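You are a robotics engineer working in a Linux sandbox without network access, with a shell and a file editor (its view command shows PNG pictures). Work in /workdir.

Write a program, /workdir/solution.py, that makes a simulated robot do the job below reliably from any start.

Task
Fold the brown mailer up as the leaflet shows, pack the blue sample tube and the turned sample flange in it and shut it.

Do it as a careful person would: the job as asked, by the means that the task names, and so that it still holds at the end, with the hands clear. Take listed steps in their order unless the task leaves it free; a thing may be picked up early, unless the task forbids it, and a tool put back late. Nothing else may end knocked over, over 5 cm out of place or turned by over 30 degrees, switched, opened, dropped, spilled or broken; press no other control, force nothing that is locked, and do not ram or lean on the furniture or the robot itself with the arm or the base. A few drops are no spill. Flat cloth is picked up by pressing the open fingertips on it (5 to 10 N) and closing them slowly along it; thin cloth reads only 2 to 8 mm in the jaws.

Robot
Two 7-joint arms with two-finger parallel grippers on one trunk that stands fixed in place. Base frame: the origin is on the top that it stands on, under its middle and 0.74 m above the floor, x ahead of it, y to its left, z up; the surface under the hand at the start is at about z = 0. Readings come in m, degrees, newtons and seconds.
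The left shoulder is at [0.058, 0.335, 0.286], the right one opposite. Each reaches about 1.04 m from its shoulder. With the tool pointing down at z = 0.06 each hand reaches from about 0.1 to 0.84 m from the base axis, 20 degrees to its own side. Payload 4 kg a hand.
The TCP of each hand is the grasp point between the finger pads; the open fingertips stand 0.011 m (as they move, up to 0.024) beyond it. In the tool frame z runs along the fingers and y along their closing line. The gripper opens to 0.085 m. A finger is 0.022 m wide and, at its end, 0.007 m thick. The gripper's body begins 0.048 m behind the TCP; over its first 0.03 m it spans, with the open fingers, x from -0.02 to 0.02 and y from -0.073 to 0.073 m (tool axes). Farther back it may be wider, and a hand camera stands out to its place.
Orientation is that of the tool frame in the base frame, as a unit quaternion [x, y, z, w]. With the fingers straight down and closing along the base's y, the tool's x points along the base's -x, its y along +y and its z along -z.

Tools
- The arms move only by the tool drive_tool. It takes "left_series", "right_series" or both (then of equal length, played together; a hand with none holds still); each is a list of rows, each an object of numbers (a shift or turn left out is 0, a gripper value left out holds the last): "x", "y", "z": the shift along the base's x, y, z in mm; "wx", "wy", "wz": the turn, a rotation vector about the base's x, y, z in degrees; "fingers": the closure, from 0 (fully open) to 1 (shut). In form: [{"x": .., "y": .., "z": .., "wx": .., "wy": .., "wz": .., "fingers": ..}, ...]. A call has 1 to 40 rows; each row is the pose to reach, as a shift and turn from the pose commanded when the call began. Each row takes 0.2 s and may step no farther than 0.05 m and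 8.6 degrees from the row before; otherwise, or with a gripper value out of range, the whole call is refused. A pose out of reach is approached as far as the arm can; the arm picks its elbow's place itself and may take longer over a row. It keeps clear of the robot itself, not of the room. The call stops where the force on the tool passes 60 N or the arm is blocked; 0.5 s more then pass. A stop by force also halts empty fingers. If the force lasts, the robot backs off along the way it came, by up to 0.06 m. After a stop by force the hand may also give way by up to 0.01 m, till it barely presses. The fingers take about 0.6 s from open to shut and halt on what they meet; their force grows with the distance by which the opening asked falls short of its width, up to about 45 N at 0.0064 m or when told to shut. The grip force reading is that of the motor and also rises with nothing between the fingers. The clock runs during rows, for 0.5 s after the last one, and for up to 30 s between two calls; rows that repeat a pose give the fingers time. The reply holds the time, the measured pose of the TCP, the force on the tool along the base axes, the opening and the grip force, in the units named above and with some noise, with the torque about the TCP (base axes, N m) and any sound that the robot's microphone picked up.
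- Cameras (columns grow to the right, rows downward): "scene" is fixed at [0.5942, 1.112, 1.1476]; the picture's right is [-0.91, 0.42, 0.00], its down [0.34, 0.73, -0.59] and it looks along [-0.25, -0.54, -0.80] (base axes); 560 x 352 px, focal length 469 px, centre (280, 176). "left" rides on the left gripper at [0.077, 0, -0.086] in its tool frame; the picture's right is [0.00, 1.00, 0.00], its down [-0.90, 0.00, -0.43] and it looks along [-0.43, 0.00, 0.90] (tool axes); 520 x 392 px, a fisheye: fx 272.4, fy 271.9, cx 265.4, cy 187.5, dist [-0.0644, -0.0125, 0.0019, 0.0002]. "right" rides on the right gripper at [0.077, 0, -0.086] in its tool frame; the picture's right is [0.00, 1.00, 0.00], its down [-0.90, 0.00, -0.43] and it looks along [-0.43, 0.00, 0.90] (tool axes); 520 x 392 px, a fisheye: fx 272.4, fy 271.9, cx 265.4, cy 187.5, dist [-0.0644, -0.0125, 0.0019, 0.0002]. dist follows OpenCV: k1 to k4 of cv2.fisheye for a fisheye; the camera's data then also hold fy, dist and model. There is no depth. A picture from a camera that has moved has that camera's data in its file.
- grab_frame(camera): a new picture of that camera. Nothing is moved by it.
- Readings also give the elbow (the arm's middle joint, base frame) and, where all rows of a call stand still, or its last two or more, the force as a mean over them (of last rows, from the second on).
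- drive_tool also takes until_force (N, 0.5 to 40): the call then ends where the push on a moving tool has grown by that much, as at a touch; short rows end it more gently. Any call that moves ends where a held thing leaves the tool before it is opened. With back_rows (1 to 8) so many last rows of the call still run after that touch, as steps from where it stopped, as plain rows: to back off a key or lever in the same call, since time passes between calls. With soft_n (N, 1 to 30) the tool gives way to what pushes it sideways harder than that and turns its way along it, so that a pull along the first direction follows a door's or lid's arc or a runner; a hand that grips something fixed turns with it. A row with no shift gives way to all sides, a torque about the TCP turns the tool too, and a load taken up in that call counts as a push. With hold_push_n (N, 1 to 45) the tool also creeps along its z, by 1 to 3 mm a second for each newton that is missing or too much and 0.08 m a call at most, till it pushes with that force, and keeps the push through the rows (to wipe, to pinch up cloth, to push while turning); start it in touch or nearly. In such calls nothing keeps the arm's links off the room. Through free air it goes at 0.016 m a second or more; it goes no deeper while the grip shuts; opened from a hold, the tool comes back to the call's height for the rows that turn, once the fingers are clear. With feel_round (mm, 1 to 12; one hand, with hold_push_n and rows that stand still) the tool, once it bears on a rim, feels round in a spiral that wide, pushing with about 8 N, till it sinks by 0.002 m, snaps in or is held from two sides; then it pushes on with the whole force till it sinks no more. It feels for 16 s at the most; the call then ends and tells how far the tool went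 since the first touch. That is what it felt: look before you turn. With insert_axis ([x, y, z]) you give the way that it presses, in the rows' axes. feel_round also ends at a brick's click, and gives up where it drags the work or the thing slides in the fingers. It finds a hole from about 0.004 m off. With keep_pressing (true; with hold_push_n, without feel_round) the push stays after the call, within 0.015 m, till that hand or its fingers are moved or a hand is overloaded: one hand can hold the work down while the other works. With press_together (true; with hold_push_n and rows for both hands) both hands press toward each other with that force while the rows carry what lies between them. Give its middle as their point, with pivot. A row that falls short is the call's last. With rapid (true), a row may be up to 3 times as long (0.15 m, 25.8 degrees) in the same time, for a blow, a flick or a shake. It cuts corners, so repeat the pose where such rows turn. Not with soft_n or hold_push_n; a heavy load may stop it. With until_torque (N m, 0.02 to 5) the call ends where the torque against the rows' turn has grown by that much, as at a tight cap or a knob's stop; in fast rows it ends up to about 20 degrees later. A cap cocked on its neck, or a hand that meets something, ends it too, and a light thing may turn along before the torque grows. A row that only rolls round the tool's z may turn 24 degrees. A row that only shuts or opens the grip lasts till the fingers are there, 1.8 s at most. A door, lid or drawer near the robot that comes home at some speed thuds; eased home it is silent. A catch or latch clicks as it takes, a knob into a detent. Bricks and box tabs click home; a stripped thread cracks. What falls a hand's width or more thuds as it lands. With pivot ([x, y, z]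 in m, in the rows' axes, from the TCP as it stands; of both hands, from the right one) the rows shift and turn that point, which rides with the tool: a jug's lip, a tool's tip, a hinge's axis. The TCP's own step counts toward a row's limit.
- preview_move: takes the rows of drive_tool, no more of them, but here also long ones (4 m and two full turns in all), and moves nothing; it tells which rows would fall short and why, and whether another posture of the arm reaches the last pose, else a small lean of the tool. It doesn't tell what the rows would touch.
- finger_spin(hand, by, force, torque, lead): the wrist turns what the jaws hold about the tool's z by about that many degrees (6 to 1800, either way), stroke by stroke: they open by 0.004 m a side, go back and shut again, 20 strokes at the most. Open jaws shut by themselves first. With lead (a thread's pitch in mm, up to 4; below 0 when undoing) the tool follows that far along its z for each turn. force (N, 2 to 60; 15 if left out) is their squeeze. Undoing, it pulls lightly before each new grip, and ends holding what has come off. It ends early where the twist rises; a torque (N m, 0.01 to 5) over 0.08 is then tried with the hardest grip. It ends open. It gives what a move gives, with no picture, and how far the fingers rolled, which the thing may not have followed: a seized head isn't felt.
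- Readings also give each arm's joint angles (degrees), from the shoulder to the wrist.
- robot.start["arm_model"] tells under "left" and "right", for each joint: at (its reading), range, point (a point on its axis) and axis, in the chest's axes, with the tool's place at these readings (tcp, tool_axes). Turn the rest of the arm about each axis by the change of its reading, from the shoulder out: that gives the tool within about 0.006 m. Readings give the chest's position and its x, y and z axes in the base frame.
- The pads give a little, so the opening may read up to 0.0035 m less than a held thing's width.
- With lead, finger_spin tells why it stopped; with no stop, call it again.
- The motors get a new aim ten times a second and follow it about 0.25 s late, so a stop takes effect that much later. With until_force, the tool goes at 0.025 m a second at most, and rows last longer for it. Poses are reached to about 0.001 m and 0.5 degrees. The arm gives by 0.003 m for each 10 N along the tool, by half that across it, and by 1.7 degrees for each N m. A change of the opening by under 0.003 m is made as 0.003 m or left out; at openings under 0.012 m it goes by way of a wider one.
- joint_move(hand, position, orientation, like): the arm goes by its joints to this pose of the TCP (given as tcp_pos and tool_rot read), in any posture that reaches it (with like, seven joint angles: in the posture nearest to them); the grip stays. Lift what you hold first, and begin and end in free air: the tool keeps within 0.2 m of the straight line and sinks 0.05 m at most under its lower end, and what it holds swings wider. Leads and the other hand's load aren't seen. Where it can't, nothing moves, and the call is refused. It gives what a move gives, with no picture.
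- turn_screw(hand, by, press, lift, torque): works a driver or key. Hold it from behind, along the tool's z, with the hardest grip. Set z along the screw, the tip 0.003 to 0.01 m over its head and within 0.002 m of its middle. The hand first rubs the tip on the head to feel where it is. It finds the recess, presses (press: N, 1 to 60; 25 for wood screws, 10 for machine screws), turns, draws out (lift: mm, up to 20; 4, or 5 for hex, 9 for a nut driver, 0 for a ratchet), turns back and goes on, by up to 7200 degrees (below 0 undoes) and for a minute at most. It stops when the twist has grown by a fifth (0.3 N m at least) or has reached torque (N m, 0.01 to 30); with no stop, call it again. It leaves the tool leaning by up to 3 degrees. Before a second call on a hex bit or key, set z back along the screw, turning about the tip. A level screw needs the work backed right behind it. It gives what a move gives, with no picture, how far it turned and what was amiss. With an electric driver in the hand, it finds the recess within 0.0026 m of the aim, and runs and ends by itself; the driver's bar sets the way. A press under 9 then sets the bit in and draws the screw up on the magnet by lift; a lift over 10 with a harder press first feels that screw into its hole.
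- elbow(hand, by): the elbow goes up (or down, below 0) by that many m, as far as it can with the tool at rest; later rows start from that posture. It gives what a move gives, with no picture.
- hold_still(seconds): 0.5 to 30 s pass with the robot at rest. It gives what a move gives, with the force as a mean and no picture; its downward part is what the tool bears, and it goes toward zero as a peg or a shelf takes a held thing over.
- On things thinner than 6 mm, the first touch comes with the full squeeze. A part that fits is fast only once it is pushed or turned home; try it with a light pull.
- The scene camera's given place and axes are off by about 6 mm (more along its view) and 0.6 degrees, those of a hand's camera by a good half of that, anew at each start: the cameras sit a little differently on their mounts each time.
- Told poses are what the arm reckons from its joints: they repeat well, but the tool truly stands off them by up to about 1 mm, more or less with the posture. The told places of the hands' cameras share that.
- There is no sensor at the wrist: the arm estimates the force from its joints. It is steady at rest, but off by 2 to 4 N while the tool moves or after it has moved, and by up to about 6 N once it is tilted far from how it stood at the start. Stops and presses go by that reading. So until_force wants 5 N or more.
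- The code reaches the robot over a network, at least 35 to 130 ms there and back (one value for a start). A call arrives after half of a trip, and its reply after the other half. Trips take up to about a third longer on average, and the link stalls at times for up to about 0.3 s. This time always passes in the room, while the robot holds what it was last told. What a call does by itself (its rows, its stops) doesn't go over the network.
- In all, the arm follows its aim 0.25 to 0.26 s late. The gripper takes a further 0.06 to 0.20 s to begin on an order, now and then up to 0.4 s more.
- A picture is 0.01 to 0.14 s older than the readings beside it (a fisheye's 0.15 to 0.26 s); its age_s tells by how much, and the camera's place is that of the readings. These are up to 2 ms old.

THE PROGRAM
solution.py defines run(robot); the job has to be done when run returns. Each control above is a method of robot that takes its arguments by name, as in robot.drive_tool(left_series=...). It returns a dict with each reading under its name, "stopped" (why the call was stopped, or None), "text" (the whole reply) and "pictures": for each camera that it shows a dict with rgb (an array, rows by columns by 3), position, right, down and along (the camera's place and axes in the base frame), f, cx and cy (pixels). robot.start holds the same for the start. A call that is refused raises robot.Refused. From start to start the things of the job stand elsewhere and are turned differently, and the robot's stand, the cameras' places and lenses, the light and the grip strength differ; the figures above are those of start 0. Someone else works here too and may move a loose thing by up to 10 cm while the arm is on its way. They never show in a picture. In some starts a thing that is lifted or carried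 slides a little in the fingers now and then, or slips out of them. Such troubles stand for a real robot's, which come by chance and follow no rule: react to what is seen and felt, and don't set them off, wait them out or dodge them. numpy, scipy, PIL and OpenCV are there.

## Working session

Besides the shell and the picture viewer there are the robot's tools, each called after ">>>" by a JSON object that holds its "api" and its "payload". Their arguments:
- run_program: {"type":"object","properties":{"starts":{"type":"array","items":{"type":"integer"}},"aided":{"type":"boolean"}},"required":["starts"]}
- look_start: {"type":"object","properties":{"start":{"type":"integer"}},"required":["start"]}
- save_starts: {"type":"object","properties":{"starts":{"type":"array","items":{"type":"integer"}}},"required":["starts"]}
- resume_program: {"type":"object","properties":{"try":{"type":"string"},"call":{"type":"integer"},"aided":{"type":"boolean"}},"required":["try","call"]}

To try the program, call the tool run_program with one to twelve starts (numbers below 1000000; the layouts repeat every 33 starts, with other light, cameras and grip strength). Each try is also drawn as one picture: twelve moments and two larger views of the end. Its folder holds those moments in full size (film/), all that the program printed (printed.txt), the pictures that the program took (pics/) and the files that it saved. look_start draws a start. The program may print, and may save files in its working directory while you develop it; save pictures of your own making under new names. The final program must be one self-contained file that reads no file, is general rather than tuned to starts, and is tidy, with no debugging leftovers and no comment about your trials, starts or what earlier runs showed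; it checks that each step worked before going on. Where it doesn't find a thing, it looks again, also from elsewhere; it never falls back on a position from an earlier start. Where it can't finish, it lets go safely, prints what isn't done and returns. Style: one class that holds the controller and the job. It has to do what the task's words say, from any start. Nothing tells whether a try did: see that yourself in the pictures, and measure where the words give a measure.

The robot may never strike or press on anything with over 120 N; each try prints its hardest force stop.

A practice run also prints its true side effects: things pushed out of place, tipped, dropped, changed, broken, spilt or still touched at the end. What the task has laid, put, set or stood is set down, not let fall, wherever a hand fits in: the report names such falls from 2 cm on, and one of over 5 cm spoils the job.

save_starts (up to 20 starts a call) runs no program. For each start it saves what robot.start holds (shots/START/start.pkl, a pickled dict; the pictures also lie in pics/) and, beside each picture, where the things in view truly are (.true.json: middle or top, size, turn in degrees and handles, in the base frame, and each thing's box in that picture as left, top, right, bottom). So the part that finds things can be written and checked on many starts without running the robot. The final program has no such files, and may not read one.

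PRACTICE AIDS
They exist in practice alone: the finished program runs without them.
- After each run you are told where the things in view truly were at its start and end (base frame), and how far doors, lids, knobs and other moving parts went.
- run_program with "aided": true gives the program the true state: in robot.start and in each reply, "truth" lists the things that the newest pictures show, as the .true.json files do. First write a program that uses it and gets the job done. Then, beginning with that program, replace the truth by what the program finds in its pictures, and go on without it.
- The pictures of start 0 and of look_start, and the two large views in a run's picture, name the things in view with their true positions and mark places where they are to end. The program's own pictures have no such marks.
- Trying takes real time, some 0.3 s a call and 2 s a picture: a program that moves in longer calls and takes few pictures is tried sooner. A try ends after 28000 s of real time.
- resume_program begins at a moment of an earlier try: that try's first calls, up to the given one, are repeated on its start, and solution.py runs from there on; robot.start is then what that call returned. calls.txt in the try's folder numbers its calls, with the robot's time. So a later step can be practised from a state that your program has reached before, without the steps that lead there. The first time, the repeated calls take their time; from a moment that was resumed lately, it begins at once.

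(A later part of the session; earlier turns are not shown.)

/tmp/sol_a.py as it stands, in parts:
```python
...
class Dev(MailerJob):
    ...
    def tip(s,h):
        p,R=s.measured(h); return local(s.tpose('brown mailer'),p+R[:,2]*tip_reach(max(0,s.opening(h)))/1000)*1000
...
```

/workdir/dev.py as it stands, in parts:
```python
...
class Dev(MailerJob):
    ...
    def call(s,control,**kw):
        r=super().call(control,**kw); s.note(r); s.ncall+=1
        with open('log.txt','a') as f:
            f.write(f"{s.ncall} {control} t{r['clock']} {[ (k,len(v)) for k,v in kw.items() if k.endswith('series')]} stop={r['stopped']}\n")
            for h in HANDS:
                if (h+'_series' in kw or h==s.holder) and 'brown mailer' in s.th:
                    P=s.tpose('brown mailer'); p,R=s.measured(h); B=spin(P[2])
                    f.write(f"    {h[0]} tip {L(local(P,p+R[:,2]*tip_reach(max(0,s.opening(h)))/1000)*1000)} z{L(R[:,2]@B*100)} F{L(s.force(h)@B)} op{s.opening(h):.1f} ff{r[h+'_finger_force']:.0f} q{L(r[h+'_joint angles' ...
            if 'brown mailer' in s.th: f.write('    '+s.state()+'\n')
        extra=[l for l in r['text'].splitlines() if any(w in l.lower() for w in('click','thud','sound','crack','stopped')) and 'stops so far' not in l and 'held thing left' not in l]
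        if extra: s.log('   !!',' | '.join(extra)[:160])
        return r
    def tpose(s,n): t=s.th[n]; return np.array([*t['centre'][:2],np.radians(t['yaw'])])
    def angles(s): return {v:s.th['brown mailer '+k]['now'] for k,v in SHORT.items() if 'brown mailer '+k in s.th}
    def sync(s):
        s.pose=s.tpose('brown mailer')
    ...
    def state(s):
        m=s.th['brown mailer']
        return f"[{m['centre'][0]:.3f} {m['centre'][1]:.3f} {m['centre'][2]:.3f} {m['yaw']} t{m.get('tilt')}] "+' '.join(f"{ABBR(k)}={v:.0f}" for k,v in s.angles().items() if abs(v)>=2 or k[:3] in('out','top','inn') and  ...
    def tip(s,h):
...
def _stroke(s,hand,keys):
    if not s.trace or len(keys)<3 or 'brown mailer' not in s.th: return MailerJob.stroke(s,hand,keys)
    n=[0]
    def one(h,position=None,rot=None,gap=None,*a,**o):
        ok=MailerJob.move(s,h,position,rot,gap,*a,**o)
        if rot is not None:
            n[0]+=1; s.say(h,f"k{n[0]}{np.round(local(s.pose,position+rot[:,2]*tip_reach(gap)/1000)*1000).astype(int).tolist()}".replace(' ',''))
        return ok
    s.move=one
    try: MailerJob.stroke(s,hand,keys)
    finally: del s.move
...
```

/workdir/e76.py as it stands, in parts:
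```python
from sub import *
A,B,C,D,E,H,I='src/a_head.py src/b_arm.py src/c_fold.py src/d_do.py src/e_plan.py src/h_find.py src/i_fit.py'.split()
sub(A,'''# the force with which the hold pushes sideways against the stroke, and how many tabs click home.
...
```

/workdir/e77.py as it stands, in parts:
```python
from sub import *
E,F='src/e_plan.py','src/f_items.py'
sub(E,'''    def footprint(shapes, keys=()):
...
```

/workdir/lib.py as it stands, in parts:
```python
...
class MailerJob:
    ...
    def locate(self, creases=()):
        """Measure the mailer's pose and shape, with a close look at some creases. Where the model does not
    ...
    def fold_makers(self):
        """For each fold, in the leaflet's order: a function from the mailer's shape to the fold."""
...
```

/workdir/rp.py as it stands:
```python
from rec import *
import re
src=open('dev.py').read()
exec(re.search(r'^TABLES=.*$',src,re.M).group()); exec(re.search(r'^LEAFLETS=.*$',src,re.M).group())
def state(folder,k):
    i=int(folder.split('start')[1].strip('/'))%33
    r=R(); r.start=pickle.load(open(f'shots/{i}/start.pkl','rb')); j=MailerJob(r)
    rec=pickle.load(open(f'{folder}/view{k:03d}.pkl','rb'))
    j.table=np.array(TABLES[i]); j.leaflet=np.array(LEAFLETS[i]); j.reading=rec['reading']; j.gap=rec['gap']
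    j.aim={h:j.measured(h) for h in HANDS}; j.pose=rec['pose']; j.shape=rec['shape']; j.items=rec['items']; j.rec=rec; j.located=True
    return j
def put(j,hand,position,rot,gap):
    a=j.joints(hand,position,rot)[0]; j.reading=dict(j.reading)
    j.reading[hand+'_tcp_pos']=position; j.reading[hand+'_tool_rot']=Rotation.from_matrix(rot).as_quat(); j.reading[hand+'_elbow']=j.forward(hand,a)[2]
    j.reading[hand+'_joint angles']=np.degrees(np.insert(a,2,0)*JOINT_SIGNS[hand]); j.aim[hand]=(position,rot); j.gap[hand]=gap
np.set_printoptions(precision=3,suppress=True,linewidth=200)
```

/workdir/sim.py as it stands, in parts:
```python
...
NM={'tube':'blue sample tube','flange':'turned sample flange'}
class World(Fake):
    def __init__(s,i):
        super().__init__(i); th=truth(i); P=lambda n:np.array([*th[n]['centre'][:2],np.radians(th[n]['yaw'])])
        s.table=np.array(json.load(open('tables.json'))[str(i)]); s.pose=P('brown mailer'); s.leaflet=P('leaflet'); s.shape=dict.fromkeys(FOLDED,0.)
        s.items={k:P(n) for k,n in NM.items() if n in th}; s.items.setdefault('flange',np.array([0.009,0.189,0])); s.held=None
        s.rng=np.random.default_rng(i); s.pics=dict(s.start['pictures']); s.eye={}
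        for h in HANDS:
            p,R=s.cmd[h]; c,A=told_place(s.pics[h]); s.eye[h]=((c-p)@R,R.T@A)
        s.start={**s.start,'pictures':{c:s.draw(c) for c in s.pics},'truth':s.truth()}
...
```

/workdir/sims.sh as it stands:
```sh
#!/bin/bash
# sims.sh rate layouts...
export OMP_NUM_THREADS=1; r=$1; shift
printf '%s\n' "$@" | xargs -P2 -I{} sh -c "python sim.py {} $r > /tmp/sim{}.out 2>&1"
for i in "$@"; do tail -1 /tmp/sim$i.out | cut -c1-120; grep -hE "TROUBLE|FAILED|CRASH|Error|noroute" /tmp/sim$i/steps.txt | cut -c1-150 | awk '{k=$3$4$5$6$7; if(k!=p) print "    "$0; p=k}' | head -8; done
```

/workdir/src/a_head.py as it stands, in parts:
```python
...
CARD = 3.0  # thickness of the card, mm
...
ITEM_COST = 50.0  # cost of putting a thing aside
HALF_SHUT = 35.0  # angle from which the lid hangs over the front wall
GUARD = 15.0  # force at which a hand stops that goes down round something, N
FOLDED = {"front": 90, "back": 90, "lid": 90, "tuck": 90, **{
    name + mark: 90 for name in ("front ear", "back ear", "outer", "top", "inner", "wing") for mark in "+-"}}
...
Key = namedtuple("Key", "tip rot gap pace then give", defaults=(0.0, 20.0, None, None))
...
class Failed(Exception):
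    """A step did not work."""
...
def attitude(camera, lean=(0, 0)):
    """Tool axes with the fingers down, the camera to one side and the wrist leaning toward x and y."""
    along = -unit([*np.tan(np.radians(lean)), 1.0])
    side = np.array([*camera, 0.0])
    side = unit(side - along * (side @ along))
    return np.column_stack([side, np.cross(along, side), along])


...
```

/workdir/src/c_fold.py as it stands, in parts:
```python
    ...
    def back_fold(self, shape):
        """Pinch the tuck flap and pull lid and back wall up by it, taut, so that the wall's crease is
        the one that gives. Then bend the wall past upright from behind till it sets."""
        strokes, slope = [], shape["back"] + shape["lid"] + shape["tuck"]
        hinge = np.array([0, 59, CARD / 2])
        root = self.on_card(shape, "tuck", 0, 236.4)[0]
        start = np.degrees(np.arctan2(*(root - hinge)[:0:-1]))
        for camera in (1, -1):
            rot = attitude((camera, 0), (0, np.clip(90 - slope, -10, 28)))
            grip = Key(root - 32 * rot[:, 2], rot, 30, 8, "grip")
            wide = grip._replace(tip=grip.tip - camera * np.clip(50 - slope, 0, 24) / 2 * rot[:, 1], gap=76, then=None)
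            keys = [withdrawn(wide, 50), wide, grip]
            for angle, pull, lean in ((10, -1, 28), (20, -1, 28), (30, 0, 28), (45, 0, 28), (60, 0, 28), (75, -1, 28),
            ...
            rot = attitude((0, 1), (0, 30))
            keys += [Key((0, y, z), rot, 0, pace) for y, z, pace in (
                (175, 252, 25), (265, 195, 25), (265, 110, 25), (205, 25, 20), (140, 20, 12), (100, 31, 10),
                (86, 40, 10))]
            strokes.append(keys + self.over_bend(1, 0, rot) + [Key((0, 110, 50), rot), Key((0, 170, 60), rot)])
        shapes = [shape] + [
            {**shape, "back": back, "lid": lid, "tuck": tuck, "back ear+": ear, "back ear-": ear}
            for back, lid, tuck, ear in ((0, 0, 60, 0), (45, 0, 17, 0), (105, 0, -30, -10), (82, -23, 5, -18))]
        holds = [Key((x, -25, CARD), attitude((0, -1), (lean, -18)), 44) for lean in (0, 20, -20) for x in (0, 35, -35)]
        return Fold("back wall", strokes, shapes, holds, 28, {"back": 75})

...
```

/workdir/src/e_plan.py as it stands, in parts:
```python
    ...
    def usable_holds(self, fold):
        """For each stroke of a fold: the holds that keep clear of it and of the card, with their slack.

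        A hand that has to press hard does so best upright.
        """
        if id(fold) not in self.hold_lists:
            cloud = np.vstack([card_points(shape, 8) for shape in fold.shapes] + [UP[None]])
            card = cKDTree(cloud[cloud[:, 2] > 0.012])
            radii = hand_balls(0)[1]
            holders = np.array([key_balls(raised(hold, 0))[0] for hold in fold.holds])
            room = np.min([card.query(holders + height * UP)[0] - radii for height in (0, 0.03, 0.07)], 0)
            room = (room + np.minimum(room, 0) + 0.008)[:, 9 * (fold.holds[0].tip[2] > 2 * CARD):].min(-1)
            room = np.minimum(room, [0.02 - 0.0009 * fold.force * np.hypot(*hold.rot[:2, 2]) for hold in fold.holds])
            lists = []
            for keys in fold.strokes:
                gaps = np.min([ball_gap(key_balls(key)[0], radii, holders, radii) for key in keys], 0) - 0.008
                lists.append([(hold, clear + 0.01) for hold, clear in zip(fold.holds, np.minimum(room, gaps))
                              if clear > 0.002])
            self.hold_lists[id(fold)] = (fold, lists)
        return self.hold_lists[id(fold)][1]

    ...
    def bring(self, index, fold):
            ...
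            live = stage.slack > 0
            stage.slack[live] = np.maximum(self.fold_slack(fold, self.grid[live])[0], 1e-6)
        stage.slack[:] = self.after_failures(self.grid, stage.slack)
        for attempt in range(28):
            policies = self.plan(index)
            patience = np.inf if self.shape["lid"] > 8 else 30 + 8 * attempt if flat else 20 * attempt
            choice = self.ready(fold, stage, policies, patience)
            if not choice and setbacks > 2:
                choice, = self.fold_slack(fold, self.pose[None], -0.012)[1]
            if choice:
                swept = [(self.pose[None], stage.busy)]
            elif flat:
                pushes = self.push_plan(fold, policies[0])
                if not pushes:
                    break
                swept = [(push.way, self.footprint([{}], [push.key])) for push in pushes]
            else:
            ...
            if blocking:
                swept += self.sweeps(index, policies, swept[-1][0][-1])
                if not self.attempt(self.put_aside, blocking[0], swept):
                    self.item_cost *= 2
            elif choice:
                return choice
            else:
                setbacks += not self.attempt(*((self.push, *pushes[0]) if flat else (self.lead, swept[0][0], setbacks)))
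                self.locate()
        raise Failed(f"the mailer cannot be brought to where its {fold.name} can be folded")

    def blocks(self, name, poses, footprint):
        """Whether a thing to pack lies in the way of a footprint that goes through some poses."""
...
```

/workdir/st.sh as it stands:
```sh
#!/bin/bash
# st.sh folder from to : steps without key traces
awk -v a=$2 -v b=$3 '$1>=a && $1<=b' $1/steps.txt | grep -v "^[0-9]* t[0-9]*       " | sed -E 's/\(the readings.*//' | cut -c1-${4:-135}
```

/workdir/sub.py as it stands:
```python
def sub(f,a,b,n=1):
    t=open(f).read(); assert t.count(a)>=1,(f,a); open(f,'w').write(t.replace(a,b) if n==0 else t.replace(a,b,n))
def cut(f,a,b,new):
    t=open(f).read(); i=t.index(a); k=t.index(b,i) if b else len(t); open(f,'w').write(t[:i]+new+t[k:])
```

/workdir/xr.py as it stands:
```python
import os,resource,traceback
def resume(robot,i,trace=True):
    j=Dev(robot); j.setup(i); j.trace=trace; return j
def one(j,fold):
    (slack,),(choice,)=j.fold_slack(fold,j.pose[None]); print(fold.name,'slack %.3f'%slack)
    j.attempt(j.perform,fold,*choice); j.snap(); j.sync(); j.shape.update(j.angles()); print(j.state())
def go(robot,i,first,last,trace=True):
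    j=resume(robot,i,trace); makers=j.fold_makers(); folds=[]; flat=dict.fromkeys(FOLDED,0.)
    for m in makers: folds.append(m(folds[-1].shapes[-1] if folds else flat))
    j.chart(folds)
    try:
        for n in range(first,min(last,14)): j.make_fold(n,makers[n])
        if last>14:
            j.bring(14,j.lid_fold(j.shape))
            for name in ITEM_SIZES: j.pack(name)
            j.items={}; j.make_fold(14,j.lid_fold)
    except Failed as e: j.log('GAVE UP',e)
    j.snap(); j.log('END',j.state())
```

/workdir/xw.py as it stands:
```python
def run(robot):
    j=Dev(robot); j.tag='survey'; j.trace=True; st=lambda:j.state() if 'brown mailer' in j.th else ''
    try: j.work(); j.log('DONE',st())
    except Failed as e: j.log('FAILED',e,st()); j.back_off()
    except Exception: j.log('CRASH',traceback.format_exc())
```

```bash
cd /workdir; export OMP_NUM_THREADS=1; cat > e79.py <<'E'
from sub import *
E,C,A='src/e_plan.py','src/c_fold.py','src/a_head.py'
cut(E,'''                lists.append([(hold, clear + 0.01)''','''            self.hold_lists[id(fold)] = ''',
'''                clear = np.minimum(room, gaps)
                clear += np.where(clear > 0.002, 0.01, -0.002)
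                lists.append([(hold, slack) for hold, slack in zip(fold.holds, clear) if slack > LAST_RESORT])
''')
sub(E,'self.pose[None], -0.012)[1]','self.pose[None], LAST_RESORT)[1]')
sub(A,'HALF_SHUT =','LAST_RESORT = -0.012  # slack down to which a fold is tried where the mailer cannot be moved\nHALF_SHUT =')
sub(E,'''                self.locate()
        raise Failed(f"the mailer cannot be brought''','''                self.locate()
                if setbacks > 8:
                    break
        raise Failed(f"the mailer cannot be brought''')
sub(C,'''        holds = [Key((x, -25, CARD), attitude((0, -1), (lean, -18)), 44) for lean in (0, 20, -20) for x in (0, 35, -35)]
''','''        holds = [Key((x, y, CARD), attitude((0, -1), (lean, ahead)), 44)
                 for y, ahead in ((-25, -18), (-21, -15)) for lean in (0, 20, -20) for x in (0, 35, -35)]
''')
E
python e79.py; python build.py; cat > t54.py <<'E'
from rp import *
j=state('/tmp/x_start28',44)
flat=dict.fromkeys(FOLDED,0.)
for front in (80,88,92,95,98,102,110):
    f=j.back_fold({**flat,'front':front,'tuck':32,'front ear+':-20,'front ear-':-20}); print(front,[(h.tip[1],round(float(c),3)) for h,c in j.usable_holds(f)[0] if h.tip[0]==0])
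# holds of all folds under disturbed shapes
rng=np.random.default_rng(0); makers=j.fold_makers(); shape=flat
for n,m in enumerate(makers):
    f=m(shape); worst=[]
    for t in range(6):
        s={k:v+(rng.uniform(-7,7) if v else 0) for k,v in shape.items()}; g=m(s); worst.append(max([c for l in j.usable_holds(g) for _,c in l],default=-1))
    print(f.name,np.round(sorted(worst),3)); shape=f.shapes[-1]
E
python t54.py
```

```text
80 [(-25, 0.022), (-25, 0.017), (-25, 0.017), (-21, -0.003), (-21, 0.02), (-21, 0.02)]
88 [(-25, 0.02), (-21, -0.003), (-21, 0.016), (-21, 0.016)]
92 [(-25, 0.014), (-21, -0.003), (-21, -0.005), (-21, -0.005)]
95 [(-25, -0.003), (-21, -0.003), (-21, -0.011), (-21, -0.011)]
98 [(-25, -0.009), (-21, -0.003)]
102 [(-21, -0.004)]
110 []
front wall [0.022 0.022 0.022 0.022 0.022 0.022]
handle [0.022 0.022 0.022 0.022 0.022 0.022]
back wall [0.017 0.017 0.017 0.017 0.02  0.022]
front ear+ [0.03 0.03 0.03 0.03 0.03 0.03]
front ear- [0.03 0.03 0.03 0.03 0.03 0.03]
back ear+ [0.03 0.03 0.03 0.03 0.03 0.03]
back ear- [0.03 0.03 0.03 0.03 0.03 0.03]
side wall- [0.028 0.028 0.028 0.028 0.028 0.028]
inner wall- [0.03 0.03 0.03 0.03 0.03 0.03]
side wall+ [0.029 0.029 0.029 0.029 0.029 0.029]
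inner wall+ [0.03 0.03 0.03 0.03 0.03 0.03]
wing+ [0.03 0.03 0.03 0.03 0.03 0.03]
wing- [0.03 0.03 0.03 0.03 0.03 0.03]
tuck flap [0.03 0.03 0.03 0.03 0.03 0.03]
lid [0.024 0.024 0.024 0.024 0.024 0.024]
```

```bash
cd /workdir; export OMP_NUM_THREADS=1; cat > e80.py <<'E'
from sub import *
C='src/c_fold.py'
sub(C,'''        holds = [Key((x, y, CARD), attitude((0, -1), (lean, ahead)), 44)
                 for y, ahead in ((-25, -18), (-21, -15)) for lean in (0, 20, -20) for x in (0, 35, -35)]
''','''        holds = [Key((x, -25, CARD), attitude((0, -1), (lean, -18)), 44) for lean in (0, 20, -20) for x in (0, 35, -35)]
''')
sub(C,'''        strokes, slope = [], shape["back"] + shape["lid"] + shape["tuck"]
''','''        shape = {**shape, "front": min(shape["front"], 90)}  # a front wall that leans in gives way to the holder
        strokes, slope = [], shape["back"] + shape["lid"] + shape["tuck"]
''')
E
python e80.py; python build.py dev.py xr.py xw.py; cp solution.py /tmp/sol_a.py; SOL=/tmp/sol_a.py bash sims.sh 0.1 28 6; bash st.sh /tmp/sim23 0 9999 100 | grep -vE " at |refind" | awk '{print $2,$3,$4,$5,$6,$7,$8,$9}' | paste -sd'|' | cut -c1-1500
```

```text
RESULT 28 t1499 cpu104 rss 370 [] {} ['29,-3,0', '-24,-27,0']
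    7 t11    noroute right 32,40,50,8,58,-145 303,49,39,107 -> -111,2,107,-12,104,69 561,60,31,69
RESULT 6 t1555 cpu99 rss 361 [] {} ['27,0,0', '-34,23,0']
    834 t1289 TROUBLE the mailer is not where it was None
t38 transfer flange left -28,0,-96 [ 0.103 -0.078|t73 rub right 169,19,3 3 [0.094 0.124 0.471]|t103 push right 204,-65,0 7 [0.078 0.177 0.825]|t134 rub right 150,27,3 4 [0.125 0.132 0.807]|t153 push right 204,-65,0 7 [0.091 0.163 1.167]|t190 rub right 0,45,3 5 [0.156 0.136 1.129]|t213 rub right 32,32,3 5 [0.181 0.076 1.149]|t236 FRONT WALL left [0.181 0.071 1.14 ]|t297 lead [ 0.209 -0.158 4.189] 0 |t334 HANDLE right [ 0.206 -0.159 4.192] slack|t380 BACK WALL right [ 0.205 -0.16 4.163]|t470 lead [ 0.269 -0.129 5.76 ] 0|t497 FRONT EAR+ right [ 0.268 -0.13 5.769]|t553 lead [ 0.297 -0.25 7.854] 0 |t595 FRONT EAR- right [ 0.292 -0.251 7.849]|t663 BACK EAR+ left [ 0.291 -0.251 7.857]|t732 lead [ 0.329 -0.13 8.378] 0 |t759 BACK EAR- right [ 0.333 -0.134 8.361]|t817 SIDE WALL- right [ 0.33 -0.134 8.364]|t874 INNER WALL- right [ 0.327 -0.131 8.352]|t992 lead [ 0.297 -0.25 7.854] 0 |t1031 SIDE WALL+ left [ 0.3 -0.252 7.822]|t1121 INNER WALL+ left [ 0.297 -0.253 7.835]|t1256 lead [ 0.268 -0.189 4.887] 0 |t1284 WING+ right [ 0.271 -0.19 4.862] slack|t1330 WING- left [ 0.272 -0.193 4.847] slack|t1379 lead [ 0.269 -0.159 4.189] 0 |t1403 TUCK FLAP right [ 0.269 -0.159 4.19|t1454 transfer tube left -14,0,-99 [0.175 0.591 1.183]|t1500 transfer flange left 0,0,-100 [0.346 0.527 0.|t1534 LID right [ 0.269 -0.157 4.222] slack|t1590 DONE [0.272 -0.157 0.002 241.3 tNone] f=88
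```

```bash
cd /workdir; export OMP_NUM_THREADS=1; cat > e81.py <<'E'
from sub import *
D='dev.py'
sub(D,"if (h+'_series' in kw or h==s.holder) and 'brown mailer' in s.th:","if (h+'_series' in kw or h==s.holder) and s.pose is not None:")
sub(D,"def tpose(s,n): t=s.th[n]; return","def tpose(s,n):\n        if n not in s.th: return s.pose\n        t=s.th[n]; return")
sub(D,"""        m=s.th['brown mailer']
""","""        if 'brown mailer' not in s.th: return ''
        m=s.th['brown mailer']
""")
sub(D,"if not s.trace or len(keys)<3 or 'brown mailer' not in s.th:","if not s.trace or len(keys)<3:")
E
python e81.py; python build.py dev.py xr.py xw.py; sed -i 's/r\[.truth.\]=s.truth(); r/r["truth"]=s.truth() if AID else None; r/; s/return {.truth.:s.truth(),.pictures.:{camera/return {"truth":s.truth() if AID else None,"pictures":{camera/; s/,.truth.:s.truth()}$/,"truth":s.truth() if AID else None}/; s/^class World/AID=not os.environ.get("NOAID")\nclass World/' sim.py; NOAID=1 bash sims.sh 0.05 24 30; tail -5 /tmp/sim24/steps.txt | cut -c1-200; rm -rf src_076; cp -r src src_076
```

```text
RESULT 24 t1399 cpu123 rss 382 [] {} ['30,2,0', '-25,-27,0']
    349 t543    noroute right 85,-1,128,-26,77,-57 54,33,237,46,46,61 -> -45,5,113,24,88,39 50,100,289,109,109,133
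    561 t864 TROUBLE the mailer is not where it was None
RESULT 30 t1346 cpu90 rss 380 [] {} ['27,-3,0', '-24,24,0']
901 t1372       k17[0,-56,59] 0,-56,59 op62/0 F 0,0,0 H24 
903 t1381       k18[0,-54,80] 0,-54,80 op62/0 F 0,0,0 H24 
904 t1383       k19[0,-60,150] 0,-60,150 op62/0 F 0,0,0 H24 
914 t1399   at [ 0.313 -0.109 -1.763] f=89 b=89 lid=87 tuck=83 fe+=90 fe-=90 be+=90 be-=90 o+=89 o-=89 t+=89 t-=90 i+=90 i-=90 w+=90 w-=90 sh0.99 v169-172
914 t1399 DONE 
```

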